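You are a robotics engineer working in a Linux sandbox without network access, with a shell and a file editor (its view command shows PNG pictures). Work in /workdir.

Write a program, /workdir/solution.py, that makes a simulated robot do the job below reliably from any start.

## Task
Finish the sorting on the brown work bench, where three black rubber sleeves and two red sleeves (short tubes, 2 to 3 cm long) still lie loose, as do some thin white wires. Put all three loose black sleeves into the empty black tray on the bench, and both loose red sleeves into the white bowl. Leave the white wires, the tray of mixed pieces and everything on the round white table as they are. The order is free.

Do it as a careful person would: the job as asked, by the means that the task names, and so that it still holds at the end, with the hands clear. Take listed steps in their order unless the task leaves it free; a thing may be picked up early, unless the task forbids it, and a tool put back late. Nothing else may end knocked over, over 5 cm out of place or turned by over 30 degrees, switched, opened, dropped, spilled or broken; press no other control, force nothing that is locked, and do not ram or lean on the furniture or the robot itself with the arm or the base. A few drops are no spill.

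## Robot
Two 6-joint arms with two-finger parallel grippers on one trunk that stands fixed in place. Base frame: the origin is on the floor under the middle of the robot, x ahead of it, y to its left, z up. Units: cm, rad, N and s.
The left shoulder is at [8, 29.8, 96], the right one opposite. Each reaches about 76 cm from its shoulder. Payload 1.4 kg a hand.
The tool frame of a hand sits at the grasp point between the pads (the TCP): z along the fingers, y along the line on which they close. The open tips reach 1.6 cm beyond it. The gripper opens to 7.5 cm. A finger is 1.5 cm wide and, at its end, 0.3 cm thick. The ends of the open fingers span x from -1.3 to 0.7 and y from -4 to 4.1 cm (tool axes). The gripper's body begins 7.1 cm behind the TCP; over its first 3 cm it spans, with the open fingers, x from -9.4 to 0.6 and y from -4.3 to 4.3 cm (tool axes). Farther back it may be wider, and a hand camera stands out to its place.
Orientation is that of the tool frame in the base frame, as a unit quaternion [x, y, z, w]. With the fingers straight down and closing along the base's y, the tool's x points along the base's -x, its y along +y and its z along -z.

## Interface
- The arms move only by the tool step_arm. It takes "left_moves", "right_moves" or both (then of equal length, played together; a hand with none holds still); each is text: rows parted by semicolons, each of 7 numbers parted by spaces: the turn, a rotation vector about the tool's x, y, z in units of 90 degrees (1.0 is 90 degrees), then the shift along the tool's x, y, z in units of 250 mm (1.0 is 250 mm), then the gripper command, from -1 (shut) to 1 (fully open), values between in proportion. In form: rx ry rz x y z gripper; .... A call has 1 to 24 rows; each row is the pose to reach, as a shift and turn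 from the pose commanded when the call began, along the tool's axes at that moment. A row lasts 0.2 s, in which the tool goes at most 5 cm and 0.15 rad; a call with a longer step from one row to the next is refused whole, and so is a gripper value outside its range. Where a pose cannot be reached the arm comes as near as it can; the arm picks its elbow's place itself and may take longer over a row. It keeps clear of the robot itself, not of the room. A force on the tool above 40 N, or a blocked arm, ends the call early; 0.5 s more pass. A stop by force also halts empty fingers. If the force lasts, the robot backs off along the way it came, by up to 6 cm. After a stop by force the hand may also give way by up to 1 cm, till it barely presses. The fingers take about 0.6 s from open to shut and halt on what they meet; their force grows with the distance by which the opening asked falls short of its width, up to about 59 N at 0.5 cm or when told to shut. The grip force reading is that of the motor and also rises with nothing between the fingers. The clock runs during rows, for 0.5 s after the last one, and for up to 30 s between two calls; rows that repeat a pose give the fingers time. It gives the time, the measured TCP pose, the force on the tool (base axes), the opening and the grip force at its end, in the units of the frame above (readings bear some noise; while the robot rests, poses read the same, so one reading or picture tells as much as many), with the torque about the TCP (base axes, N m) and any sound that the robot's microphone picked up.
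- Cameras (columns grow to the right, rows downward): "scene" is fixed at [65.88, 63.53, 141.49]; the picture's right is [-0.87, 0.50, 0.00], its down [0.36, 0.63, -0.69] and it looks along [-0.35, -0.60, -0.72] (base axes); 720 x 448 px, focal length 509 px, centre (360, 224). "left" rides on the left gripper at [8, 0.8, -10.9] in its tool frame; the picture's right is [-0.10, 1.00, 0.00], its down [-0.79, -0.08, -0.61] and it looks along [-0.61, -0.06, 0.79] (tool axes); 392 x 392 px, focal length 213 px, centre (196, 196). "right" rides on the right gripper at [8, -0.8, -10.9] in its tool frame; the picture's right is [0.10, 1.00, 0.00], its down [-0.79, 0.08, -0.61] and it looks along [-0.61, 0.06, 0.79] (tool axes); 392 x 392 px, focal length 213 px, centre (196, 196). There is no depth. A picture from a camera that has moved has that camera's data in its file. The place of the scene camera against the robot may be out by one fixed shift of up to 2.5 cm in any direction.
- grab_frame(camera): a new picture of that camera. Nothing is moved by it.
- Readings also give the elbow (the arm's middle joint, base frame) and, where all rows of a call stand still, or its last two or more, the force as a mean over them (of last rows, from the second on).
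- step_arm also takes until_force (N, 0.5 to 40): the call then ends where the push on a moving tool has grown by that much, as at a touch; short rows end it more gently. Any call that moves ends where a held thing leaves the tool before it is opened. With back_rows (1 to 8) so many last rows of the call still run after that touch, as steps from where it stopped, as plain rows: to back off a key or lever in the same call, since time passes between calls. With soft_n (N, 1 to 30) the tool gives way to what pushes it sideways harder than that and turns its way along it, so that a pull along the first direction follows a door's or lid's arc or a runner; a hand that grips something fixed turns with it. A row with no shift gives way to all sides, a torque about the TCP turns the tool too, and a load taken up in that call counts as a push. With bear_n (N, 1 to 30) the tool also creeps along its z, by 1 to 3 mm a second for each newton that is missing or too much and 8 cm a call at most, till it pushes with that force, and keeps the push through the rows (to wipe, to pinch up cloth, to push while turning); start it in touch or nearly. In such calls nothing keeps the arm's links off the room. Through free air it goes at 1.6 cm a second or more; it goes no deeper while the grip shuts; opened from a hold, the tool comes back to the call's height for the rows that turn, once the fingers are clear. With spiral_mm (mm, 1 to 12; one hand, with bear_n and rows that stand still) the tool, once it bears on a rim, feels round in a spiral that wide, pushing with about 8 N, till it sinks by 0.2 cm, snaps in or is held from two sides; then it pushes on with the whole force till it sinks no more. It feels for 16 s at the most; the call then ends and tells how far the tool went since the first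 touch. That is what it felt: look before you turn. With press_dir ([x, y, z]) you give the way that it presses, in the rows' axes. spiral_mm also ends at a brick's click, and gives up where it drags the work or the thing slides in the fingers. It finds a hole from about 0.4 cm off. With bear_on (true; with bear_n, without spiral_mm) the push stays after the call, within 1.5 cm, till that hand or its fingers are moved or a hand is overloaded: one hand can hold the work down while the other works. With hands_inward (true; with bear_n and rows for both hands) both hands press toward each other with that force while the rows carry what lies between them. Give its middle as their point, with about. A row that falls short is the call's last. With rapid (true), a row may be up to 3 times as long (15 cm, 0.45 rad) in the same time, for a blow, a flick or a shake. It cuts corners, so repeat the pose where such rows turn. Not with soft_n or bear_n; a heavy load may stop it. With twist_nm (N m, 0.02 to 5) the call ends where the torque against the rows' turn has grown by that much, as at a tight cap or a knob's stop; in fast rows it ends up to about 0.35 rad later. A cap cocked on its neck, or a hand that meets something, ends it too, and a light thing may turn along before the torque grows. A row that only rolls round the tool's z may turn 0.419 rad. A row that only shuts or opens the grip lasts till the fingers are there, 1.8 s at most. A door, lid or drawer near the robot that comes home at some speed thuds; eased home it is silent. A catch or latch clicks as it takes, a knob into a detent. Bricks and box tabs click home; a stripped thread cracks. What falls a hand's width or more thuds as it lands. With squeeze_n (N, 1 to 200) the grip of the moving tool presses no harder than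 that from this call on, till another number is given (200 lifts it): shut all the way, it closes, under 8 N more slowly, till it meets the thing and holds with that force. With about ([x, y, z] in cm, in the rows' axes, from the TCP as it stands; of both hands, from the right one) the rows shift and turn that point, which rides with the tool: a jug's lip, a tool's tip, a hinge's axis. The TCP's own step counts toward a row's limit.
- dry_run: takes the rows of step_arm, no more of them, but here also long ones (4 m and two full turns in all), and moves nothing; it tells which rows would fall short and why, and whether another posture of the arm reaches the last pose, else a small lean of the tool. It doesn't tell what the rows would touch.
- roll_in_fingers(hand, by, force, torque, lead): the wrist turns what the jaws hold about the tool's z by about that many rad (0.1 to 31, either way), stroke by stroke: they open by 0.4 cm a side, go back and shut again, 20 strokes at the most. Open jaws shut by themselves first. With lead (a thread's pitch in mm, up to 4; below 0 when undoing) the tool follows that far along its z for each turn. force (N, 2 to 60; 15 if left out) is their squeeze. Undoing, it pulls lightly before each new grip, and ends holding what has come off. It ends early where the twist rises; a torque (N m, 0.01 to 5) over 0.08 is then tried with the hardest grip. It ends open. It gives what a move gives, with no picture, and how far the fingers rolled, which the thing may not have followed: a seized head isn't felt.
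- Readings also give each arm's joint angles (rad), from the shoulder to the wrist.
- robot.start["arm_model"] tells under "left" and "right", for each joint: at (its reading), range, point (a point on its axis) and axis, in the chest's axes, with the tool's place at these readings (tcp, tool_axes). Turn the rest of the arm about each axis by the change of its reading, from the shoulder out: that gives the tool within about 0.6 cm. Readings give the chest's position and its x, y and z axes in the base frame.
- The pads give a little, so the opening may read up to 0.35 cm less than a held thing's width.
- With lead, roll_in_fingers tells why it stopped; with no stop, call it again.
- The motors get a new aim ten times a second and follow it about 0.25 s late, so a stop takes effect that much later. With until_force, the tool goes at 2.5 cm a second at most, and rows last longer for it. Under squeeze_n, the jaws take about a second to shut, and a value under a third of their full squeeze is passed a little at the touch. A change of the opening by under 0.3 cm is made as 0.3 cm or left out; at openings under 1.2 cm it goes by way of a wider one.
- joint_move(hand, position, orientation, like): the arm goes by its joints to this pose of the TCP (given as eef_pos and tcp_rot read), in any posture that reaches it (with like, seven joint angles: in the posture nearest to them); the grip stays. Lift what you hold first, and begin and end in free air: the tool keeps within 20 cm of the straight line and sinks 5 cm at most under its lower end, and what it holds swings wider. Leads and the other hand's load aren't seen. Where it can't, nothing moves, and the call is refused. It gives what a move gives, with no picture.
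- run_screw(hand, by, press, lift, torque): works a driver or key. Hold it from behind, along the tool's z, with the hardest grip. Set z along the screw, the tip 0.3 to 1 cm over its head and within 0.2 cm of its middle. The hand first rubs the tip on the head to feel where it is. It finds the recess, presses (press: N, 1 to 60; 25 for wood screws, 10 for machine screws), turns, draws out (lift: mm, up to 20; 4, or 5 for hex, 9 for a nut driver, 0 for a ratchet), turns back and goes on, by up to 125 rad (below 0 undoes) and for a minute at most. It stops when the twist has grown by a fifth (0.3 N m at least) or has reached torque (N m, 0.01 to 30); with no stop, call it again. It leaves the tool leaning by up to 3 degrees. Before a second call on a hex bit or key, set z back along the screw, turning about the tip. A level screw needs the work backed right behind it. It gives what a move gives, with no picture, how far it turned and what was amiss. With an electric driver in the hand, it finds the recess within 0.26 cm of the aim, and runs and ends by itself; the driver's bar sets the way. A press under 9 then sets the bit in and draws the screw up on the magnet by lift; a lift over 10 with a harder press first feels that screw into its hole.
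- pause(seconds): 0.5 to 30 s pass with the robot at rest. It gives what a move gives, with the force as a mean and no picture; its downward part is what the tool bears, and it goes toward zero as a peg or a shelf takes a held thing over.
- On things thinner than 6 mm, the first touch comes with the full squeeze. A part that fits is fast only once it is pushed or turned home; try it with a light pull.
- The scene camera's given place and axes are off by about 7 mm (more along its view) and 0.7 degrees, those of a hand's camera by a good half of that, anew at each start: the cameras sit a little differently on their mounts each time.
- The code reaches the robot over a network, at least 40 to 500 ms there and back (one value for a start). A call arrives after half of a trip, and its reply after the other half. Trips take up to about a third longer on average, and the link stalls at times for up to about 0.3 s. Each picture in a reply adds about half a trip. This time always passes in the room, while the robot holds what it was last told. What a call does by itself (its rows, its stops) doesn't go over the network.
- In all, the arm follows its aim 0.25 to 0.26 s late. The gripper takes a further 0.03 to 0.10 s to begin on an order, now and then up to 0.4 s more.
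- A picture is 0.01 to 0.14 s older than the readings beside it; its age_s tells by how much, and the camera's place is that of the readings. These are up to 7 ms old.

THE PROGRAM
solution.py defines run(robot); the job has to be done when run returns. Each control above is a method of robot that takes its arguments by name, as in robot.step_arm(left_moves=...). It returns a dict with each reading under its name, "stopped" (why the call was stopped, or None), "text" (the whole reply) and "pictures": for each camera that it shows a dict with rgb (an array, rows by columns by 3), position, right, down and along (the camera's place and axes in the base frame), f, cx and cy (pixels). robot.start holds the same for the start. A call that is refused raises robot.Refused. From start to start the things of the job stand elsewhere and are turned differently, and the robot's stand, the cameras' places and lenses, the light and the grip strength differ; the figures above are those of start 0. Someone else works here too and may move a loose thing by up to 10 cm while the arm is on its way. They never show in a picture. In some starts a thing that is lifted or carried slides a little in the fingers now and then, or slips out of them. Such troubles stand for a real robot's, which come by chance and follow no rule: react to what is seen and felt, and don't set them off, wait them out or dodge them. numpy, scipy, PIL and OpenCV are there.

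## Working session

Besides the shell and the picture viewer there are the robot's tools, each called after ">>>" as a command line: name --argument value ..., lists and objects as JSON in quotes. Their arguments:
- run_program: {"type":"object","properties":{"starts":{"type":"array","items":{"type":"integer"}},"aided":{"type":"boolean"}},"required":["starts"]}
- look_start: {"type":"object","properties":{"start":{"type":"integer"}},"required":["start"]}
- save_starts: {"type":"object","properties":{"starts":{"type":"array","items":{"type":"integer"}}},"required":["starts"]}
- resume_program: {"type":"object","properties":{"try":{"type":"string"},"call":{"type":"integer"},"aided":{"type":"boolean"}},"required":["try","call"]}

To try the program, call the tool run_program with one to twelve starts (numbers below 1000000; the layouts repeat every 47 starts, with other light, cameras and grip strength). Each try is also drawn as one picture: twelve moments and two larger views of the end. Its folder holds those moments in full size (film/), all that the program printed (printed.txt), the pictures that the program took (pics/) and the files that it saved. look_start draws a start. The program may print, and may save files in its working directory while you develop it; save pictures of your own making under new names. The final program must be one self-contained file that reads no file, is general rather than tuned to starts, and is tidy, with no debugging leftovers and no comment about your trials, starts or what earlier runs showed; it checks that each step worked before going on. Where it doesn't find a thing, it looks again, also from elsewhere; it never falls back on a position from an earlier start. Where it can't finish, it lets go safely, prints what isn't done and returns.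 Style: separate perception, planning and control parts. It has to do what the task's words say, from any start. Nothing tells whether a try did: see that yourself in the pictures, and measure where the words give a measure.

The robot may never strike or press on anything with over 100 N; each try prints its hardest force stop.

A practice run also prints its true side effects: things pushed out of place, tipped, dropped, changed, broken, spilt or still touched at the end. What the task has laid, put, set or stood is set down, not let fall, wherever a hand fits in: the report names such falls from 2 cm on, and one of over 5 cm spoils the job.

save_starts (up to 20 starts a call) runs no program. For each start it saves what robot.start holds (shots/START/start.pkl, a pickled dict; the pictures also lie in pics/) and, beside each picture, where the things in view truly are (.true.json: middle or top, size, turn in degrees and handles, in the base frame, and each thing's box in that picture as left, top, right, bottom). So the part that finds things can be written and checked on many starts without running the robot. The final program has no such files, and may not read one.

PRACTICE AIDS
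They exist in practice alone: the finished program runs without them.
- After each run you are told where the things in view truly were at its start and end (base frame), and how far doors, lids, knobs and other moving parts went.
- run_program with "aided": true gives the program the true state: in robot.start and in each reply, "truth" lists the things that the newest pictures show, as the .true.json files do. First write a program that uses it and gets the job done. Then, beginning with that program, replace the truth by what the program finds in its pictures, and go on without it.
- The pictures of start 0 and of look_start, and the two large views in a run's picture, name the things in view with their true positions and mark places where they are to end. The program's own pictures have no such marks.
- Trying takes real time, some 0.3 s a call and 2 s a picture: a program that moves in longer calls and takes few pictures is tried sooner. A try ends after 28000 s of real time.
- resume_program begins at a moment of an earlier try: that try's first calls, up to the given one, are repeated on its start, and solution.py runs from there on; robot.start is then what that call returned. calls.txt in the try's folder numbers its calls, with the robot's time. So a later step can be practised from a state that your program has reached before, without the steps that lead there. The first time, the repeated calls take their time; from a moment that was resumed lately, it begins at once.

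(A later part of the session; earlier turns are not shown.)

```bash
cd /workdir && wc -l src/*.py && cat build.sh && cat src/c_plan.py
```

```text
  220 src/a_geometry.py
  236 src/b1_detect.py
  301 src/b2_world.py
  325 src/c_plan.py
  147 src/d_control.py
  378 src/e_task.py
 1607 total
#!/bin/bash
# ./build.sh dev|final
cd /workdir
if [ "$1" = final ]; then cat src/*.py | grep -v '#DBG' > solution.py; else cat src/*.py dev/hook.py > solution.py; fi
python3 -m py_compile solution.py && wc -l solution.py
# ---------------------------------------------------------------------------------------------
# Planning
# ---------------------------------------------------------------------------------------------

TRAVEL_Z = BENCH_Z + 9.5
HOVER = 4.5
PINCH = np.array([-0.15, 0.0, 1.2])
MARGINS = np.array([0.2, 0.55, 0.9, 1.4])
ELBOW_ROOM = 5.0
RIM_BITE = 1.3
VESSEL_SHIFT = {"bowl": 4.0, "tray": 3.0}

GraspStyle = namedtuple("GraspStyle", "endwise play cost")
GRASP_STYLES = [GraspStyle(False, 1.8, 0), GraspStyle(False, 1.1, 1.5), GraspStyle(True, 1.5, 3)]


def hand_points(opening):
    """Points all over the gripper, its camera and the camera's stick, in the tool frame."""
    boxes = [grid([7.4, 10.6], [-2.3, 2.3], [-13.6, -10.6]), grid([0, 8], [-1, 1], [-13, -11.4])]
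    points = []
    for block in [*gripper_blocks(opening), *np.reshape(boxes, (-1, 2, 2, 2, 3))]:
        for axis in range(3):
            first, last = block.take(0, axis), block.take(-1, axis)
            block = np.linspace(first, last, 2 + int(norm(last - first).max() / 1.6), axis=axis)
        skin = np.ones(block.shape[:3], bool)
        skin[1:-1, 1:-1, 1:-1] = False
        points.append(block[skin])
    return np.unique(np.vstack(points).round(3), axis=0)


def lowest(axes, points):
    """Height over the TCP of the lowest of some points of the tool."""
    return (axes[..., 2, :] @ points.T).min(-1)


def sleeve_points(kind, centre, direction):
    return centre + np.linspace(-0.5, 0.5, 5)[:, None] * LENGTH[kind] * direction


def wall_table(shape):
    """Heights that clear a vessel's wall by each margin, from 9 cm inside its rim, mm by mm."""
    outside = np.arange(-90, 20) / 10
    wall = outside[(outside > shape.profile[0][0] + 0.15) & (outside <= 0)]
    room = MARGINS[:, None, None] ** 2 - (outside[:, None] - wall) ** 2
    return np.where(room >= 0, BENCH_Z + shape.surface(wall) + np.sqrt(np.abs(room)), 0).max(-1)


def shortfall(margin, least, ample):
    """A cost that is 0 for an ample margin, 1 at the least one and infinite below that."""
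    return np.where(margin < least, np.inf, (np.maximum(ample - margin, 0) / (ample - least)) ** 2)


def cheapest(costs, surcharge):
    """Index and cost of the best candidate; the slow surcharge is reckoned only as needed."""
    order, best, least = np.argsort(costs), None, np.inf
    for first in range(0, len(order), 100):
        batch = order[first:first + 100]
        if costs[batch[0]] >= least:
            break
        total = costs[batch] + surcharge(batch)
        if total.min() < least:
            best, least = batch[total.argmin()], total.min()
    return best, least


@dataclass
class Target:
    """A true tool pose at which the fingers shut or open, and their opening when open."""
    position: np.ndarray
    axes: np.ndarray
    opening: float
    cost: float

    @property
    def hover(self):
        return self.position - HOVER * self.axes[:, 2]


@dataclass
class Load:
    """A sleeve in the fingers, as points along its axis in the tool frame."""
    kind: str
    points: np.ndarray

    @property
    def width(self):
        return max(np.ptp(self.points[:, 1]), 2 * RADIUS[self.kind])


class Planner:
    def __init__(self, world):
        self.world = world
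        self.walls = {kind: wall_table(shape) for kind, shape in VESSELS.items()}
        self.hand = hand_points(3.0)
        self.tried = []

    def _leeway(self, side, positions, axes, offsets):
        postures = [self.world.posture_for(side, positions + offset, axes) for offset in offsets]
        return self.world.kinematics[side].leeway(np.array(postures)).min(0)

    def _overlap(self, points):
        """For each margin, how far each set of points must rise to clear the vessels' walls."""
        rise = np.zeros((len(MARGINS), len(points)))
        for vessel in self.world.present(*VESSELS):
            if norm(points[:, 0, :2] - vessel.xy).min() < 36:
                columns = (vessel.beyond_rim(points) * 10 + 90.5).astype(int)
                heights = self.walls[vessel.kind].take(columns, 1, mode="clip")
                rise = np.maximum(rise, (heights - points[..., 2]).max(-1))
        return rise

    def _hidden(self, side, positions, axes, point):
        """For each tool pose, whether a vessel may hide a point of the bench from the camera."""
        rays = positions + axes @ self.world.mounts[side].position - point
        sight = point + np.linspace(0, 8, 14)[:, None] * (rays / rays[:, 2:])[:, None]
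        return self._overlap(sight)[-1] > 0

    def _litter(self, sleeves):
        """A search tree over the wires and some sleeves."""
        points = [sleeve_points(s.kind, s.point, at_height(heading(s.yaw), 0.0)) for s in sleeves]
        return cKDTree(np.vstack([self.world.wire_points, *points]))

    def grasp(self, side, sleeve, xy, posture):
        """The best way to pinch a sleeve: across it, with less play if need be, or by its ends."""
        litter = self._litter([s for s in self.world.present(*JOB) if norm(s.xy - xy) > 1.2])
        options = [self._grasp(side, sleeve, xy, posture, litter, style) for style in GRASP_STYLES]
        return min(filter(None, options), key=lambda target: target.cost, default=None)

    def _grasp(self, side, sleeve, xy, posture, litter, style):
        radius = RADIUS[sleeve.kind]
        opening = (LENGTH[sleeve.kind] if style.endwise else 2 * radius) + style.play
        hand = hand_points(opening)
        flip, skew, lean, tilt = np.radians(grid([0, 180], range(-30, 31, 10), range(-16, 17, 4),
                                                 range(-32, 41, 8))).T
        axes = (turn(2, sleeve.yaw + flip + skew + style.endwise * np.pi / 2) @ turn(0, lean)
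                @ hand_axes(0, tilt, 0, 0))
        tips = [-0.15, 0, 1.6] + np.clip(tilt / 0.6, -1, 1)[:, None] * [0.65, 0, 0]
        positions = at_height(xy - rotate(axes, tips)[:, :2], BENCH_Z - lowest(axes, hand))
        leeway = self._leeway(side, positions, axes, (-2 * UP, 3 * UP, -HOVER * axes[:, :, 2]))
        bite = radius - np.abs(np.sin(lean)) * (opening / 2 + 0.25)
        costs = (style.cost + (1 + 2 * style.endwise) * ((skew / 0.3) ** 2 + (tilt / 0.7) ** 2)
                 + 4 * shortfall(bite, 0.08, radius) + 2 * shortfall(leeway, 0.04, 0.25)
                 + 0.3 * norm(self.world.posture_for(side, positions, axes) - posture))
        for earlier in self.tried:
            if norm(earlier.position[:2] - xy) < 2:
                costs += 1 + 1.5 * np.exp(-2 * ((axes - earlier.axes) ** 2).sum((1, 2)))

        def surcharge(batch):
            points = positions[batch, None] + hand @ axes[batch].swapaxes(1, 2)
            sweep = [points - back * axes[batch, None, :, 2] for back in (0, HOVER / 2, HOVER)]
            tight = (self._overlap(np.hstack(sweep)) > 0).sum(0)
            nearest = litter.query(points[:, hand[:, 2] > -2])[0].min(-1)
            hovers = positions[batch] - HOVER * axes[batch, :, 2]
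            return (np.array([0, 0.7, 3, 8, np.inf])[tight] + 12 * shortfall(nearest, 0, 1.5)
                    + 2 * self._hidden(side, hovers, axes[batch], sleeve.point))

        best, cost = cheapest(costs, surcharge)
        return None if best is None else Target(positions[best], axes[best], opening, cost)

    def grasp_after_shift(self, side, sleeve, vessel, shift, posture):
        """The grasp that there would be if a vessel stood elsewhere."""
        place, vessel.xy = vessel.xy, vessel.xy + shift[:2]
        grasp = self.grasp(side, sleeve, sleeve.xy, posture)
        vessel.xy = place
        return grasp

    def clearing(self, vessel, sleeve):
        """The shift of a vessel that best frees a sleeve and meets nothing, if there is one."""
        sleeves = [other for other in self.world.present(*JOB) if other is not sleeve]
        rims = [other.rim() for other in self.world.present(*VESSELS) if other is not vessel]
        foot = VESSELS[vessel.kind].profile[0][0]
        shifts = at_height(VESSEL_SHIFT[vessel.kind] * heading(np.radians(range(0, 360, 10))), 0.0)
        gains = vessel.beyond_rim(sleeve.point - shifts) - vessel.beyond_rim(sleeve.point)
        for points, margin in [(self._litter(sleeves).data, foot + 3), *((r, 1.5) for r in rims)]:
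            room = vessel.beyond_rim(points - shifts[:, None])
            gains[(room < np.minimum(vessel.beyond_rim(points), margin)).any(-1)] = -np.inf
        for other in sleeves:
            before, after = (vessel.beyond_rim(other.point - s) for s in (0, shifts))
            gains += np.minimum(after, ELBOW_ROOM) - min(before, ELBOW_ROOM)
        return shifts[gains.argmax()] if gains.max() > 1 else None

    def rim_grip(self, side, vessel, shift, posture):
        """Where to take a vessel by its rim to draw it along; a pinched corner would twist it."""
        shape, rim = VESSELS[vessel.kind], vessel.rim()
        sides = np.flatnonzero(norm(rim - vessel.point) < shape.straight + shape.corner + 0.7)
        index, flip, tilt = grid(sides, [0, np.pi], np.radians(range(-24, 25, 8))).T
        outward, rim = (vessel.rim(1.0) - rim)[index.astype(int)], rim[index.astype(int)]
        axes = (turn(2, np.arctan2(-outward[:, 0], outward[:, 1])) @ turn(0, -shape.slant)
                @ hand_axes(0, tilt, 0, flip))
        positions = rim - shape.inset * outward - RIM_BITE * UP - axes @ PINCH
        leeway = self._leeway(side, positions, axes, (-UP, shift, 4 * UP))
        costs = ((np.cross(outward, shift)[:, 2] / 2) ** 2 + (tilt / 0.5) ** 2
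                 + (np.cross(outward, rim - vessel.point)[:, 2] / 3) ** 2
                 + shortfall(leeway, 0.04, 0.25)
                 + 0.1 * norm(self.world.posture_for(side, positions, axes) - posture))
        for other in self.world.present(*VESSELS):
            if other is not vessel:
                costs += 3 * shortfall(other.beyond_rim(rim), 2.5, 6)
        best = costs.argmin()
        return Target(positions[best], axes[best], 3.0, costs[best]) if costs[best] < 9 else None

    @staticmethod
    def load(sleeve, xy, grasp):
        """How a sleeve will sit in the fingers once they have squared it up."""
        direction = at_height(heading(sleeve.yaw), 0.0) @ grasp.axes
        direction *= [0, 1, 0] if abs(direction[1]) > 0.7 else [1, 0, 1]
        centre = (at_height(xy, sleeve.point[2]) - grasp.position) @ grasp.axes * [1, 0, 1]
        return Load(sleeve.kind, sleeve_points(sleeve.kind, centre, direction / norm(direction)))

    def into_vessel(self, side, load, vessel, taken, posture):
        """How to set a load down in a vessel, away from the offsets that are taken."""
        shape = VESSELS[vessel.kind]
        plan = grid(np.arange(-6.3, 6.4, 0.9), np.arange(-6.3, 6.4, 0.9))
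        plan = plan[shape.outside(plan) < -2.2]
        costs = 2 * shortfall(-shape.outside(plan), 2.2, 2.5 - shape.profile[0][0])
        spots = placed(plan, vessel.pose, BENCH_Z + shape.floor)
        for offset in taken:
            costs += 3 * shortfall(norm(spots[:, :2] - vessel.xy - offset), 0, 4)
        return self._set_down(side, load, spots, costs, posture)

    def onto_bench(self, side, load, posture):
        """How to set a load down on a free part of the bench that both arms reach."""
        front = min(thing.xy[0] for thing in self.world.things if thing.seen > 1)
        spots = grid(max(front + 3, 38) + np.arange(0, 12, 2), range(-10, 11, 2), [BENCH_Z])
        costs = (0.15 * norm(spots[:, :2] - [40, 0])
                 + 8 * shortfall(self._litter(self.world.present(*JOB)).query(spots)[0], 3, 6))
        for vessel in self.world.present(*VESSELS):
            costs += 8 * shortfall(vessel.beyond_rim(spots), 2, 6)
        return self._set_down(side, load, spots, costs, posture)

    def _set_down(self, side, load, spots, spot_costs, posture):
        """Where the hand cannot get right down, it lets go from as low as it can."""
        radius = RADIUS[load.kind]
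        opening = load.width + 1.1
        hand = hand_points(opening)
        body = np.vstack([hand, *(load.points + radius * d for d in [*np.eye(3), *-np.eye(3)])])
        index, tilt, swing, roll = grid(range(len(spots)), np.radians(range(0, 86, 5)),
                                        np.radians([-15, 0, 15]),
                                        np.radians([-100, -70, -40, -15, 0, 15, 40, 70, 100])).T
        spots = spots[index.astype(int)]
        axes = hand_axes(self.world.kinematics[side].bearing(spots), tilt, swing, roll)
        positions = at_height((spots - axes @ load.points.mean(0))[:, :2],
                              spots[:, 2] - lowest(axes, body[body[:, 2] > -1]))
        costs = (spot_costs[index.astype(int)] + (tilt / 0.9) ** 2 + (swing / 0.5) ** 2
                 + 1.5 * shortfall(self._leeway(side, positions, axes, (5 * UP,)), 0.04, 0.25)
                 + 0.3 * norm(self.world.posture_for(side, positions, axes) - posture))

        def surcharge(batch):
            points = positions[batch, None] + body @ axes[batch].swapaxes(1, 2)
            headroom = points[:, body[:, 2] < -3, 2].min(-1) - BENCH_Z
            _, gap, _, roomy = np.maximum(self._overlap(points), MARGINS[:, None] + 0.3 - headroom)
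            positions[batch, 2] += gap
            leeway = self._leeway(side, positions[batch], axes[batch], (-UP,))
            return (2.5 * gap + 0.8 * np.minimum(roomy - gap, 2)
                    + 0.5 * shortfall(leeway, 0.04, 0.25))

        best, cost = cheapest(costs, surcharge)
        return None if best is None else Target(positions[best], axes[best], opening, cost)

    def raised(self, side, position, axes, height=TRAVEL_Z):
        """The posture high over a pose; the hand leans outward if it must."""
        kinematics = self.world.kinematics[side]
        outward = turn(2, kinematics.bearing(position))
        leaning = outward @ turn(1, -np.radians(range(0, 60, 2))) @ outward.T @ axes
        positions = position + (axes - leaning) @ PINCH
        positions[:, 2] = np.maximum(positions[:, 2], height - lowest(leaning, self.hand))
        postures = self.world.posture_for(side, positions, leaning)
        return postures[np.minimum(kinematics.leeway(postures), 0.04).argmax()]

    def shaft(self, side, position, axes):
        """Postures straight up from just over a pose to the travel height."""
        bottom = position[2] + lowest(axes, self.hand)
        return [self.raised(side, position, axes, height)
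                for height in np.linspace(min(bottom + 1.5, TRAVEL_Z), TRAVEL_Z, 4)]

    def route(self, side, start, goal):
        """Postures from one high posture to another, arched so that the hand never dips."""
        share = np.linspace(0, 1, 13)
        path = np.linspace(start, goal, len(share))
        for _ in range(40):
            positions, axes = self.world.tool_pose(side, path)
            heights = positions[:, 2] + lowest(axes, self.hand)
            if heights.min() > min(heights[0], heights[-1], TRAVEL_Z) - 0.3:
                break
            path[:, 1] += 0.01 * np.sin(np.pi * share)
        return list(path)

    def parking(self, side):
        kinematics, place = self.world.kinematics[side], np.array([22.0, 36 * SIDES[side], 97])
        return kinematics.inverse(place, hand_axes(kinematics.bearing(place), 0, 0, 0))

    def in_view(self, side, postures, points):
        """Which points a hand camera would see steeply enough, above or beside its gripper."""
        camera = self.world.camera(side, postures)
        across, down = np.moveaxis(camera.project(points) / camera.centre - 1, -1, 0)
        rays = camera.position[..., None, :] - points
        return ((np.abs(across) < 0.85) & (down > -0.85) & (down < 0.7 * np.abs(across) - 0.3)
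                & (rays[..., 2] > 0.55 * norm(rays)))

    def viewpoint(self, side, posture, points, worth):
        """The view that tells most about the arm's errors and about some points of the bench."""
        world, kinematics = self.world, self.world.kinematics[side]
        x, y, z, tilt, swing, roll = grid(range(32, 61, 7), range(-6, 37, 7), [88, 94],
                                          [-0.15, 0.15, 0.45, 0.75], [-0.2, 0.2],
                                          np.linspace(-1.8, 1.8, 9)).T
        places = np.column_stack([x, y * SIDES[side], z])
        axes = hand_axes(kinematics.bearing(places), tilt, swing, roll)
        postures = kinematics.inverse(places, axes)
        usable = (kinematics.leeway(postures) > 0.1) & (z + lowest(axes, self.hand) > TRAVEL_Z + 3)
        postures = postures[usable]
        marks = [thing for thing in world.present("bowl", "tray", *LENGTH) if not thing.missed]
        visible = self.in_view(side, postures, np.array([t.point for t in marks]).reshape(-1, 3))
        value = self.in_view(side, postures, points) @ worth - 0.15 * norm(postures - posture)

        def information(index):
            things = list(itertools.compress(marks, visible[index]))
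            if len(things) < 2:
                return -2
            _, slopes, noise = world.predict(View(side, postures[index]), things)
            before = slopes @ world.covariance @ slopes.T + noise
            return (np.linalg.slogdet(before)[1] - np.linalg.slogdet(noise)[1]) / 2

        shortlist = np.argsort(-(value + 0.5 * np.minimum(visible.sum(1), 5)))[:1200:2]
        return postures[max(shortlist, key=lambda index: value[index] + information(index))]
```

```bash
cd /workdir && cat src/e_task.py
```

```text
# ---------------------------------------------------------------------------------------------
# The job
# ---------------------------------------------------------------------------------------------

class Sorter:
    MAX_MOVES, MAX_SEARCHES = 20, 8
    RELAY_COST, CLEARING_COST = 4, 2
    LOOKING_GRIP = 2.8

    def __init__(self, robot):
        self.robot = robot
        self.arms = {side: Arm(robot, side) for side in SIDES}
        self.world = WorldModel(robot.start, self.arms)
        self.planner = Planner(self.world)
        self.parked = set()
        self.load = None
        self.sorted = {kind: [] for kind in JOB}
        self.movable = set(VESSEL_SHIFT)
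        self.cells = at_height(grid(range(30, 82, 3), range(-48, 49, 3)), BENCH_Z)
        self.unseen = np.ones(len(self.cells))

    # Moving about

    def pose(self, side):
        return self.world.tool_pose(side, self.arms[side].posture)

    def rise(self, side):
        position, axes = self.pose(side)
        if position[2] + lowest(axes, self.planner.hand) < TRAVEL_Z - 1.5:
            self.arms[side].follow(self.planner.shaft(side, position, axes), pace=0.5)

    def lower(self, side, target):
        arm = self.arms[side]
        arm.follow(self.planner.shaft(side, target.position, target.axes)[::-1], pace=0.4)
        arm.feel_down(self.world.posture_for(side, target.position, target.axes), 0.0)
        print('  ', N(), 'down' if self.load else 'onto rim', self.pose(side)[0] - target.position, HELD(self, side)) #DBG
        if self.pose(side)[0][2] > target.position[2] + 1.7:
            raise Setback("the hand met something on its way down")

    def travel(self, side, goal):
        for other in SIDES:
            if other != side:
                self.park(other)
        self.parked.discard(side)
        self.fly(side, goal)

    def fly(self, side, goal):
        self.rise(side)
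        self.arms[side].follow(self.planner.route(side, self.arms[side].command, goal))

    def park(self, side):
        if side not in self.parked:
            self.fly(side, self.planner.parking(side))
            self.arms[side].anchor()
            self.parked.add(side)

    # Looking

    def look(self, source):
        for side in SIDES.keys() - self.parked:
            self.arms[side].settle()
        rgb = self.robot.grab_frame(camera=source)["pictures"][source]["rgb"]
        hands = {side: (arm.posture, arm.opening) for side, arm in self.arms.items()}
        picture, seen = self.world.observe(source, rgb, hands)
        self.unseen[picture.shows(self.cells)] *= 0.4 if source == "scene" else 0.15
        print(' ', N(), 'look', source, ' '.join(f"{t.kind[:2]}{xy.round(1)}" + '*' * (t.seen == 1) for t, xy in seen.items())) #DBG
        return seen

    def explore(self, side, eagerness):
        """Look with a hand from a new place, at what has been seen least or only once."""
        doubtful = [sleeve.point for sleeve in self.world.present(*JOB) if sleeve.seen == 1]
        worth = np.concatenate([self.unseen / self.unseen.sum(), np.full(len(doubtful), 0.15)])
        goal = self.planner.viewpoint(side, self.arms[side].posture,
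                                      np.vstack([self.cells, *doubtful]), eagerness * worth)
        self.travel(side, goal)
        self.unseen[self.planner.in_view(side, goal, self.cells)] *= 0.6
        return self.look(side)

    def survey(self):
        for side, arm in self.arms.items():
            arm.grip = self.LOOKING_GRIP
            self.park(side)
        self.look("scene")
        for side in SIDES:
            for _ in range(4):
                self.explore(side, 3)

    def search(self):
        for side in sorted(SIDES, key=self.parked.__contains__):
            self.explore(side, 15)
            self.explore(side, 15)
        self.look("scene")

    def suspect(self, place):
        """Near a place, a sleeve may have come to lie since the bench was last seen."""
        nearness = np.exp(-(norm(self.cells[:, :2] - place[:2]) / 13) ** 2)
        self.unseen = np.maximum(self.unseen, 0.02 + nearness)

    def loose(self, kind):
        return [sleeve for sleeve in self.world.present(kind) if sleeve.seen > 1]

    # Choosing what to do next

    def plan_release(self, side, load):
        vessel = self.world.vessel(JOB[load.kind][0])
        return self.planner.into_vessel(side, load, vessel, self.sorted[load.kind],
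                                        self.arms[side].posture)

    def release_costs(self, kind):
        """How hard each arm finds it to put a sleeve away, and the cost of passing it on."""
        load = Load(kind, sleeve_points(kind, PINCH, np.array([1, 0, 0])))
        releases = {side: self.plan_release(side, load) for side in SIDES}
        costs = {side: release.cost if release else np.inf for side, release in releases.items()}
        return costs, min(costs.values()) + self.RELAY_COST

    def ways(self, side, sleeve):
        """What an arm can do about a sleeve, each with its cost."""
        planner, posture = self.planner, self.arms[side].posture
        grasp = planner.grasp(side, sleeve, sleeve.xy, posture)
        if grasp:
            yield grasp.cost, (self.move, side, sleeve)
        for vessel in self.world.present(*VESSELS):
            if vessel.kind in self.movable and vessel.beyond_rim(sleeve.point) < ELBOW_ROOM:
                shift = planner.clearing(vessel, sleeve)
                grip = shift is not None and planner.rim_grip(side, vessel, shift, posture)
                grasp = grip and planner.grasp_after_shift(side, sleeve, vessel, shift, posture)
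                if grasp:
                    yield (self.CLEARING_COST + grip.cost + grasp.cost,
                           (self.make_room, side, vessel, shift))

    def choose(self):
        """The easiest next step, as a method with its arguments, if there is any."""
        options = [(np.inf, None)]
        for kind, (name, _) in JOB.items():
            if self.loose(kind) and self.world.vessel(name):
                costs, relay = self.release_costs(kind)
                for sleeve, side in itertools.product(self.loose(kind), SIDES):
                    rest = min(costs[side], relay) + (side in self.parked) + 3 / sleeve.seen
                    options += [(cost + rest, step) for cost, step in self.ways(side, sleeve)]
        for cost, step in options[1:]: print('    option', step[0].__name__, step[1], step[2].kind, step[2].xy, round(cost, 1)) #DBG
        return min(options, key=lambda option: option[0])[1]

    # Making room

    def make_room(self, side, vessel, shift):
        """Draw a vessel by its rim a little away from a sleeve; each vessel is moved only once."""
        arm, planned_for = self.arms[side], vessel.xy
        grip = self.planner.rim_grip(side, vessel, shift, arm.posture)
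        print(N(), 'ROOM', vessel.kind, vessel.xy, shift, side, grip.position, grip.axes[:, 2], 'cost %.1f' % grip.cost) #DBG
        arm.grip = grip.opening
        self.travel(side, self.planner.raised(side, grip.position, grip.axes))
        if not self.confirm_vessel(side, vessel.kind, planned_for, within=0.7):
            raise Setback(f"the {vessel.kind} is not where it was")
        self.travel(side, self.planner.raised(side, grip.position, grip.axes))
        self.lower(side, grip)
        arm.pinch(1.2)
        print('  ', N(), 'rim', arm.opening, arm.reading[side + '_finger_force'], TRUE(vessel.kind, vessel.xy, vessel.yaw)) #DBG
        self.movable.remove(vessel.kind)
        for _ in range(6):
            arm.nudge(shift / 6)
        arm.set_grip(grip.opening)
        self.rise(side)
        print('  ', N(), 'drawn', TRUE(vessel.kind, vessel.xy + shift[:2], vessel.yaw)) #DBG
        if not self.confirm_vessel(side, vessel.kind, planned_for + shift[:2], within=2.0):
            raise Setback(f"the {vessel.kind} did not follow the hand")

    # Moving one sleeve

    def look_again(self, side, sleeve, xy):
        """The sleeve and its place as the hand sees it, or None if it is gone.

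        Where it is merely hidden from the hand, its last place stands.
        """
        seen = [(thing, place) for thing, place in self.look(side).items()
                if thing.kind == sleeve.kind and norm(place - xy) < 2.5]
        self.look("scene")
        if not seen and (sleeve.missed or not sleeve.present):
            sleeve.present = False
            return None
        return min(seen, key=lambda item: norm(item[1] - xy), default=(sleeve, xy))

    def give_up(self, grasp, reason):
        """A setback after which another grasp is preferred."""
        if grasp:
            self.planner.tried.append(grasp)
        return Setback(reason)

    def close_in(self, side, sleeve):
        """Go to just over a sleeve, looking and planning anew until the hand is lined up."""
        arm, xy, expected = self.arms[side], sleeve.xy, np.inf
        for looks in range(7):
            grasp = self.planner.grasp(side, sleeve, xy, arm.posture)
            if not grasp or grasp.cost > expected + 2 * self.CLEARING_COST:
                raise self.give_up(grasp, "something has come in the way of the grasp")
            position, axes = self.pose(side)
            offset, expected = grasp.hover - position, grasp.cost
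            over = looks and np.abs(axes - grasp.axes).max() < 0.3 and norm(offset[:2]) < 2.5
            print('   grasp', side, xy, 'cost %.1f' % grasp.cost, 'z', grasp.axes[:, 2], 'y', grasp.axes[:, 1], round(grasp.opening, 1), TRUE(sleeve.kind, xy, sleeve.yaw)) #DBG
            if over and norm(offset) < 2:
                return sleeve, xy, grasp
            arm.grip = grasp.opening
            if over:
                arm.follow([*self.planner.shaft(side, grasp.hover, grasp.axes)[::-1],
                            self.world.posture_for(side, grasp.hover, grasp.axes)], pace=0.5)
            else:
                self.travel(side, self.planner.raised(side, grasp.hover, grasp.axes))
            sighted = self.look_again(side, sleeve, xy)
            if not sighted:
                raise self.give_up(grasp, "the sleeve is not where it was")
            sleeve, xy = sighted
        raise self.give_up(grasp, "the hand did not line up with the sleeve")

    def pick(self, side, sleeve):
        arm, world = self.arms[side], self.world
        sleeve, xy, grasp = self.close_in(side, sleeve)
        self.planner.tried.append(grasp)
        arm.grip = grasp.opening
        arm.follow([world.posture_for(side, grasp.position + 1.7 * UP, grasp.axes)], pace=0.4)
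        touch = arm.feel_down(world.posture_for(side, grasp.position, grasp.axes), 1.2)
        position, axes = self.pose(side)
        fingers = hand_points(grasp.opening)
        tip = fingers[(fingers @ axes[2]).argmin()]
        print('   touch', side, touch is not None, 'tip height %.2f' % (position[2] + axes[2] @ tip - BENCH_Z), 'off', (position + axes @ PINCH)[:2] - xy, 'r %.0f' % norm((position - arm.kinematics.base)[:2])) #DBG
        if position[2] + axes[2] @ tip > BENCH_Z + 1.3:
            raise Setback("the hand met something over the sleeve")
        if touch is not None:
            world.note_touch(side, touch, tip, BENCH_Z)
        self.load, sleeve.present = self.planner.load(sleeve, xy, grasp), False
        arm.pinch(self.load.width)
        print('  ', N(), 'grip', arm.opening, arm.reading[side + '_finger_force'], HELD(self, side)) #DBG
        if not arm.holding:
            raise Setback("the fingers shut on nothing")
        self.rise(side)
        print('  ', N(), 'lifted', arm.opening, HELD(self, side), self.load.points.mean(0)) #DBG
        self.check_grip(side)

    def check_grip(self, side):
        if not self.arms[side].holding:
            raise Setback("the sleeve slipped out")

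    def confirm_vessel(self, side, name, xy, within):
        """Whether a vessel is seen at a place: from here, by the scene camera or from higher up."""
        def sees(source):
            return any(thing.kind == name for thing in self.look(source))

        if not (sees(side) or sees("scene")):
            position, axes = self.pose(side)
            back = position - 8 * axes[:, 2]
            self.travel(side, self.planner.raised(side, back, axes, TRAVEL_Z + 10))
            if not sees(side):
                return False
        return norm(self.world.vessel(name).xy - xy) < within

    def deliver(self, side):
        """Put the sleeve into its vessel, or pass it on if the other arm gets there far better."""
        name, confirmed = JOB[self.load.kind][0], False
        for _ in range(5):
            if not confirmed:
                costs, relay = self.release_costs(self.load.kind)
                if costs[side] > relay:
                    self.lay_aside(side)
                    return
            release = self.plan_release(side, self.load)
            if not release:
                raise Setback(f"the {name} is out of reach")
            vessel = self.world.vessel(name) #DBG
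            print('   release', release.position, 'cost %.1f' % release.cost, 'z', release.axes[:, 2], 'x', release.axes[:, 0], TRUE(vessel.kind, vessel.xy, vessel.yaw)) #DBG
            self.travel(side, self.planner.raised(side, release.position, release.axes))
            self.check_grip(side)
            if confirmed:
                self.set_down(side, release)
                return
            confirmed = self.confirm_vessel(side, name, self.world.vessel(name).xy, within=1.5)
        raise Setback(f"the {name} was not found again")

    def lay_aside(self, side):
        """Set the sleeve down in the middle of the bench, or else where it was picked up."""
        print('Setback (none): lay aside') #DBG
        release = (self.planner.onto_bench(side, self.load, self.arms[side].posture)
                   or self.planner.tried[-1])
        self.travel(side, self.planner.raised(side, release.position, release.axes))
        self.set_down(side, release)

    def set_down(self, side, release):
        arm = self.arms[side]
        self.lower(side, release)
        self.check_grip(side)
        arm.set_grip(release.opening)
        print('  ', N(), 'open', HELD(self, side)) #DBG
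        if arm.opening < self.load.width + 0.3:
            raise Setback("the fingers did not open")
        self.note_release(release.position + release.axes @ PINCH)

    def note_release(self, place):
        """The sleeve has left the fingers at a place: inside its vessel, it counts as sorted."""
        vessel = self.world.vessel(JOB[self.load.kind][0])
        if vessel.beyond_rim(place) < -1.5 and place[2] < TRAVEL_Z:
            self.sorted[self.load.kind].append(place[:2] - vessel.xy)
        self.suspect(place)
        self.load = None

    def move(self, side, sleeve):
        print(N(), 'PICK', sleeve.kind, sleeve.xy, side, False) #DBG
        self.pick(side, sleeve)
        self.deliver(side)
        self.rise(side)
        self.look(side)

    # Setbacks

    def attempt(self, step, *arguments):
        """Do a step; if it fails, get the hands empty and clear. Tells whether it worked."""
        try:
            step(*arguments)
            return True
        except Setback as setback:
            print(f"Setback: {setback}")
        for _ in range(3):
            with contextlib.suppress(Setback):
                for side in sorted(SIDES.keys() - self.parked):
                    self.recover(side)
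                break
        return False

    def recover(self, side):
        arm = self.arms[side]
        position, axes = self.pose(side)
        self.suspect(position)
        arm.settle()
        if self.load and not arm.holding:
            self.note_release(position + axes @ PINCH)
        if not self.load:
            arm.set_grip(max(arm.grip, 2.0))
        self.rise(side)
        arm.anchor()
        self.look(side)
        self.look("scene")
        if self.load:
            self.lay_aside(side)
            self.rise(side)

    # The whole job

    def missing(self):
        """How many sleeves of each kind are not put away, or are seen lying loose."""
        counts = {kind: max(count - len(self.sorted[kind]), len(self.loose(kind)))
                  for kind, (_, count) in JOB.items()}
        return {kind: count for kind, count in counts.items() if count > 0}

    def sort(self):
        """Work until a last search of the bench finds nothing left, or nothing helps."""
        if not any(self.attempt(self.survey) for _ in range(3)):
            return
        moves = searches = 0
        while moves < self.MAX_MOVES and searches < self.MAX_SEARCHES and not self.load:
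            step = self.choose()
            if step:
                moves += 1
                self.attempt(*step)
            else:
                searches += 1
                if self.attempt(self.search) and not self.missing():
                    return

    def finish(self):
        for side in sorted(SIDES.keys() - self.parked):
            self.attempt(self.park, side)
        for kind, count in self.missing().items():
            print(f"Not done: {count} {kind} sleeve(s) not set down in the {JOB[kind][0]}, "
                  f"{len(self.loose(kind))} of them seen loose on the bench.")
        if not self.missing():
            print("Done: the black sleeves are in the tray and the red ones in the bowl.")


def run(robot):
    sorter = Sorter(robot)
    sorter.sort()
    sorter.finish()
```

```bash
cd /workdir && cat src/a_geometry.py src/d_control.py
```

```text
"""Sort the loose sleeves on the bench: black ones into the empty tray, red ones into the bowl.

The readings of the arms are some degrees off, so the program first calibrates both arms and
all cameras on the small things that lie on the bench. It then looks again before every grasp
and every release, and feels for the surface instead of trusting a height.

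Lengths are in cm and angles in rad. A posture is the six angles of an arm.
"""
import contextlib
import itertools
from collections import namedtuple
from dataclasses import dataclass, field

import cv2
import numpy as np
from scipy.ndimage import map_coordinates
from scipy.spatial import cKDTree
from scipy.spatial.transform import Rotation

# ---------------------------------------------------------------------------------------------
# The job and the sizes of its things
# ---------------------------------------------------------------------------------------------

BENCH_Z = 72.0
SIDES = {"left": 1, "right": -1}
JOB = {"black": ("tray", 3), "red": ("bowl", 2)}
LENGTH = {"black": 2.9, "red": 2.3, "wire": 5.8}
RADIUS = {"black": 0.57, "red": 0.37, "wire": 0.14}
WORK_AREA = np.array([[26.0, -56.0], [92.0, 56.0]])
UP = np.array([0.0, 0.0, 1.0])


# ---------------------------------------------------------------------------------------------
# Geometry
# ---------------------------------------------------------------------------------------------

def turn(axis, angle):
    """Rotation matrices about base axis 0, 1 or 2, for an array of angles."""
    angle = np.asarray(angle, float)
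    i, j = (axis + 1) % 3, (axis + 2) % 3
    matrix = np.zeros(angle.shape + (3, 3))
    matrix[..., axis, axis] = 1
    matrix[..., i, i] = matrix[..., j, j] = np.cos(angle)
    matrix[..., j, i] = np.sin(angle)
    matrix[..., i, j] = -np.sin(angle)
    return matrix


def small_turn(angles):
    return turn(0, angles[..., 0]) @ turn(1, angles[..., 1]) @ turn(2, angles[..., 2])


def hand_axes(bearing, tilt, swing, roll):
    """Tool axes: fingers down, tilted outward along the bearing, swung to the left, rolled."""
    down = np.diag([-1.0, 1.0, -1.0])
    return turn(2, bearing) @ turn(1, -tilt) @ turn(0, swing) @ down @ turn(2, roll)


def rotate(axes, vector):
    return (axes @ np.asarray(vector, float)[..., None])[..., 0]


def norm(vectors):
    return np.linalg.norm(vectors, axis=-1)


def heading(angle):
    return np.stack([np.cos(angle), np.sin(angle)], -1)


def at_height(xy, z):
    xy = np.asarray(xy, float)
    return np.concatenate([xy, np.broadcast_to(z, xy.shape[:-1])[..., None]], -1)


class Kinematics:
    """Closed-form kinematics of one arm, for arrays of postures or poses.

    A posture is: bearing, rise of the upper arm, elbow, wrist pitch, swing and roll.
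    """

    JOINTS = [0, 1, 3, 4, 5, 6]

    def __init__(self, model, chest):
        points = np.array(model["point"])[self.JOINTS] + chest
        axes = np.array(model["axis"])[self.JOINTS]
        tcp = np.array(model["tcp"]) + chest
        tool = Rotation.from_matrix(np.array(model["tool_axes"]).T).as_matrix()
        wrist = points[4] + axes[4] * ((points[5] - points[4]) @ axes[4])
        self.base = points[0] * [1, 1, 0]
        self.wrist_in_tool = tool.T @ (wrist - tcp)
        chain = np.array([*points[1:4], wrist]) - self.base
        chain = chain @ np.cross(axes[1], UP) + 1j * chain[:, 2]
        self.shoulder, self.links = chain[0], np.abs(np.diff(chain))
        sense = np.sign([axes[0, 2], -1, -1, -1, axes[4] @ np.cross(tool[:, 2], axes[1]),
                         axes[5] @ tool[:, 2]])
        travel = (np.array(model["range"]).T - model["at"])[:, self.JOINTS] * sense
        self.low, self.high = self.inverse(tcp, tool) + np.sort(travel, axis=0)

    def joints(self, posture):
        """Places of the shoulder, the elbow, the forearm's end and the wrist."""
        links = self.links * np.exp(1j * np.cumsum(posture[..., 1:4], -1))
        chain = self.shoulder + np.cumsum(np.insert(links, 0, 0, axis=-1), -1)
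        outward = heading(posture[..., 0])[..., None, :]
        return self.base + at_height(chain.real[..., None] * outward, chain.imag)

    def forward(self, posture):
        tilt = posture[..., 1:4].sum(-1) + np.pi / 2
        axes = hand_axes(posture[..., 0], tilt, posture[..., 4], posture[..., 5])
        return self.joints(posture)[..., 3, :] - axes @ self.wrist_in_tool, axes

    def inverse(self, position, axes):
        """The posture for a tool pose; the elbow is straight where the pose is too far."""
        wrist = position + axes @ self.wrist_in_tool - self.base
        bearing = np.arctan2(wrist[..., 1], wrist[..., 0])
        local = turn(2, -bearing) @ axes
        tilt = np.arctan2(local[..., 0, 2], -local[..., 2, 2])
        swing = np.arcsin(np.clip(local[..., 1, 2], -1, 1))
        roll = np.arctan2(local[..., 1, 0], local[..., 1, 1])
        pitch = tilt - np.pi / 2
        upper, fore, last = self.links
        span = norm(wrist[..., :2]) + 1j * wrist[..., 2] - last * np.exp(1j * pitch) - self.shoulder
        cosine = (np.abs(span) ** 2 - upper ** 2 - fore ** 2) / (2 * upper * fore)
        bend = np.arccos(np.clip(cosine, -1, 1))
        rise = np.angle(span) + np.arctan2(fore * np.sin(bend), upper + fore * np.cos(bend))
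        return np.stack([bearing, rise, -bend, pitch - rise + bend, swing, roll], -1)

    def leeway(self, posture):
        """How far a posture is from the nearest joint limit or from a stretched elbow."""
        limits = np.minimum(posture - self.low, self.high - posture).min(-1)
        return np.minimum(limits, -posture[..., 2] - 0.2)

    def sag(self, posture):
        """How far the joints give under the arm's own weight, unseen by the motors."""
        reach = norm((self.joints(posture)[..., 3, :] - self.base)[..., :2])
        give = np.zeros_like(posture)
        give[..., 1] = -0.0005 * (reach - 37)
        give[..., 3] = -0.016 * np.cos(posture[..., 1:4].sum(-1))
        give[..., 4] = -0.016 * posture[..., 4]
        return give

    def bearing(self, xy):
        offset = np.asarray(xy)[..., :2] - self.base[:2]
        return np.arctan2(offset[..., 1], offset[..., 0])


def gripper_blocks(opening):
    """The fingers and their rail as blocks of 2 x 2 x 2 corners, in the tool frame."""
    finger = [(1.6, -0.8, 0.5, 0.25), (0.4, -1.4, 0.5, 0.45), (-1.2, -3.0, 0.55, 0.75),
              (-4.2, -5.8, 0.6, 2.0), (-6.0, -9.2, 0.6, 2.7), (-7.1, -9.4, 0.6, 2.7)]
    stacks = [[(z, back, front, side * opening / 2, side * (opening / 2 + thickness))
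               for z, back, front, thickness in finger] for side in (-1, 1)]
    stacks.append([(z, -9.4, 0.6, -4.4, 4.4) for z in (-7.1, -10.0)])
    return np.array([[[[(x, y, z) for y in sides] for x in (back, front)]
                      for z, back, front, *sides in pair]
                     for stack in stacks for pair in zip(stack, stack[1:])])


@dataclass(frozen=True)
class VesselShape:
    """An open vessel whose rim is a rounded square; one with no straight part is round.

    The profile gives heights by the distance beyond the rim. Where the fingers take hold of the
    wall, it lies inside the rim by the inset and leans outward by the slant.
    """
    straight: float
    corner: float
    profile: tuple
    inset: float
    slant: float

    @property
    def height(self):
        return self.profile[-1][1]

    @property
    def floor(self):
        return self.profile[0][1]

    def outside(self, local):
        """Distance beyond the rim of points in the vessel's own plan; negative inside."""
        excess = np.abs(local) - self.straight
        return norm(np.maximum(excess, 0)) + np.minimum(excess.max(-1), 0) - self.corner

    def surface(self, outside):
        """Height of the vessel's upper surface over the bench."""
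        return np.interp(outside, *zip(*self.profile), right=0)

    def outline(self, grow=0.0):
        arc = self.straight + (self.corner + grow) * heading(np.linspace(0, np.pi / 2, 12))
        quarter = np.vstack([arc[0] * [1, 0], arc, arc[-1] * [0, 1]]) @ [1, 1j]
        run = np.concatenate([[0], np.cumsum(np.abs(np.diff(quarter)))])
        quarter = np.interp((np.arange(14) + 0.5) / 14 * run[-1], run, quarter)
        points = np.concatenate([quarter * 1j ** k for k in range(4)])
        return np.column_stack([points.real, points.imag])


VESSELS = {
    "bowl": VesselShape(0.0, 7.5, ((-4.5, 0.9), (-3.0, 1.8), (-1.8, 3.2), (-0.9, 5.0),
                                   (-0.4, 6.8), (0.0, 6.8)), 0.45, 0.2),
    "tray": VesselShape(6.9, 1.75, ((-2.0, 0.4), (-0.9, 5.5), (0.0, 5.5)), 0.7, 0.15),
}
VESSELS["mixed"] = VESSELS["tray"]


def sighted_height(kind):
    """Height of the point by which a thing is located: a sleeve's middle, a rim's centre."""
    return BENCH_Z + (VESSELS[kind].height if kind in VESSELS else RADIUS[kind])


def placed(plan, poses, z):
    """Points of a plan, laid at poses (x, y, yaw) and at a height."""
    points = plan @ [1, 1j] * np.exp(1j * poses[..., 2:]) + poses[..., :1] + 1j * poses[..., 1:2]
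    return at_height(np.stack([points.real, points.imag], -1), z)


def grid(*axes):
    return np.stack(np.meshgrid(*axes, indexing="ij"), -1).reshape(-1, len(axes))


# ---------------------------------------------------------------------------------------------
# Control
# ---------------------------------------------------------------------------------------------

class Setback(Exception):
    """A step did not go as it was meant to."""


class Arm:
    """Moves one arm. Its postures are those that the motors read."""

    ROW_SHIFT, ROW_TURN, ROWS_PER_CALL = 3.5, 0.13, 22
    FIRST_SQUEEZE, SQUEEZE = 6, 16

    def __init__(self, robot, side):
        self.robot, self.side, self.reading = robot, side, robot.start
        self.kinematics = Kinematics(robot.start["arm_model"][side],
                                     np.array(robot.start["chest position"]))
        self.command = self.posture
        self.grip = self.opening

    @property
    def position(self):
        return np.array(self.reading[self.side + "_eef_pos"])

    @property
    def posture(self):
        axes = Rotation.from_quat(self.reading[self.side + "_tcp_rot"]).as_matrix()
        return self.kinematics.inverse(self.position, axes)

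    @property
    def opening(self):
        return self.reading[self.side + "_opening"]

    def _send(self, postures, **options):
        origin, frame = self.kinematics.forward(self.command)
        positions, axes = self.kinematics.forward(np.array(postures))
        rows = np.column_stack([Rotation.from_matrix(frame.T @ axes).as_rotvec() / (np.pi / 2),
                                (positions - origin) @ frame / 25,
                                np.full(len(postures), np.clip(self.grip / 3.75 - 1, -1, 1))])
        text = "; ".join(" ".join(f"{value:.5f}" for value in row) for row in rows)
        try:
            self.reading = self.robot.step_arm(**{self.side + "_moves": text}, **options)
        except self.robot.Refused as refusal:
            raise Setback(refusal) from refusal
        self.command = postures[-1]
        if self.reading["stopped"] or norm(self.position - positions[-1]) > 4:
            self.command = self.posture
            raise Setback(self.reading["stopped"] or "the arm fell short")

    def follow(self, waypoints, pace=1.0):
        """Go through the postures, easing in and out."""
        path = np.array([self.command, *waypoints])
        path = np.concatenate([np.linspace(a, b, 40) for a, b in zip(path, path[1:])])
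        positions, axes = self.kinematics.forward(path)
        turns = Rotation.from_matrix(axes[:-1].swapaxes(1, 2) @ axes[1:]).magnitude()
        steps = np.maximum(norm(np.diff(positions, axis=0)) / self.ROW_SHIFT, turns / self.ROW_TURN)
        progress = np.concatenate([[0], np.cumsum(steps / pace + 1e-9)])
        for count in itertools.count(1):
            speeds = np.minimum(np.minimum(np.arange(count) + 1, count - np.arange(count)) / 3, 1)
            if speeds.sum() >= progress[-1]:
                break
        marks = np.cumsum(speeds) / speeds.sum() * progress[-1]
        rows = np.column_stack([np.interp(marks, progress, angles) for angles in path.T])
        for first in range(0, count, self.ROWS_PER_CALL):
            self._send(rows[first:first + self.ROWS_PER_CALL])

    def settle(self):
        """Wait until the hand has come to rest."""
        for _ in range(6):
            before = self.position
            self._send([self.command] * 2)
            if norm(self.position - before) < 0.06:
                return

    def anchor(self):
        """Rows are relative, so state the commanded pose outright wherever it may be in doubt."""
        position, axes = self.kinematics.forward(self.command)
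        with contextlib.suppress(self.robot.Refused):
            self.reading = self.robot.joint_move(
                hand=self.side, position=position.tolist(),
                orientation=Rotation.from_matrix(axes).as_quat().tolist())

    def nudge(self, shift):
        kinematics = self.kinematics
        position, axes = kinematics.forward(self.command)
        posture = np.clip(kinematics.inverse(position + shift, axes),
                          kinematics.low + 0.015, kinematics.high - 0.015)
        if posture[2] > -0.1:
            raise Setback("the arm is stretched out")
        self._send([(self.command + posture) / 2, posture])

    def feel_down(self, goal, overshoot):
        """Lower the hand to a goal and a little beyond; returns the posture of a touch, if any.

        The force reading is too coarse for this: a touch shows as the hand no longer following.
        """
        aim, stalled = self.kinematics.forward(goal)[0], 0.0
        while self.position[2] > aim[2] - overshoot:
            before = self.position
            if not stalled:
                touch = self.posture
            height = before[2] - aim[2]
            step = np.clip(height / 2.5, 0.35, 0.8)
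            sideways = np.clip(0.5 * (aim - before)[:2], -0.3, 0.3) * (height > 0.4 and not stalled)
            self.nudge(at_height(sideways, -step))
            stalled = 0.0 if before[2] - self.position[2] > 0.28 * step else stalled + step
            lag = self.position[2] - self.kinematics.forward(self.command)[0][2]
            print('      feel', (self.position - aim).round(2), round(lag, 2), self.reading[self.side + '_contact_force']) #DBG
            if lag > 3 or (stalled > 1 and lag > 1.2 and height < 0.8):
                self._ease_off(self.kinematics.forward(touch)[0][2], stalled)
                return touch
        return None

    def _ease_off(self, level, pressed):
        """Take the pressure off the fingertips, so that they slide freely over the surface."""
        for step in [pressed] + [0.15] * 12:
            self.nudge(step * UP)
            print('      ease', round(self.position[2] - level, 2), self.reading[self.side + '_contact_force']) #DBG
            if self.position[2] > level - 0.015:
                return

    def set_grip(self, opening, squeeze=SQUEEZE):
        self.grip = opening
        self._send([self.command] * 5, squeeze_n=squeeze)

    def pinch(self, width):
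        """Shut gently on a thing; fingers that catch on the bench's edge are eased over it."""
        opening = self.grip
        with contextlib.suppress(Setback):
            self.set_grip(0, self.FIRST_SQUEEZE)
        for _ in range(4):
            print('   pinch', self.opening, self.reading[self.side + '_finger_force']) #DBG
            if self.opening < width + 0.25:
                self.set_grip(0)
                return
            self._ease_off(self.position[2] + 0.08, 0.15)
            self.set_grip(0, self.FIRST_SQUEEZE)
        self.set_grip(opening)
        raise Setback("the fingers are blocked")

    @property
    def holding(self):
        force = self.reading[self.side + "_finger_force"]
        return self.grip == 0 and self.opening > 0.4 and force > 2
```

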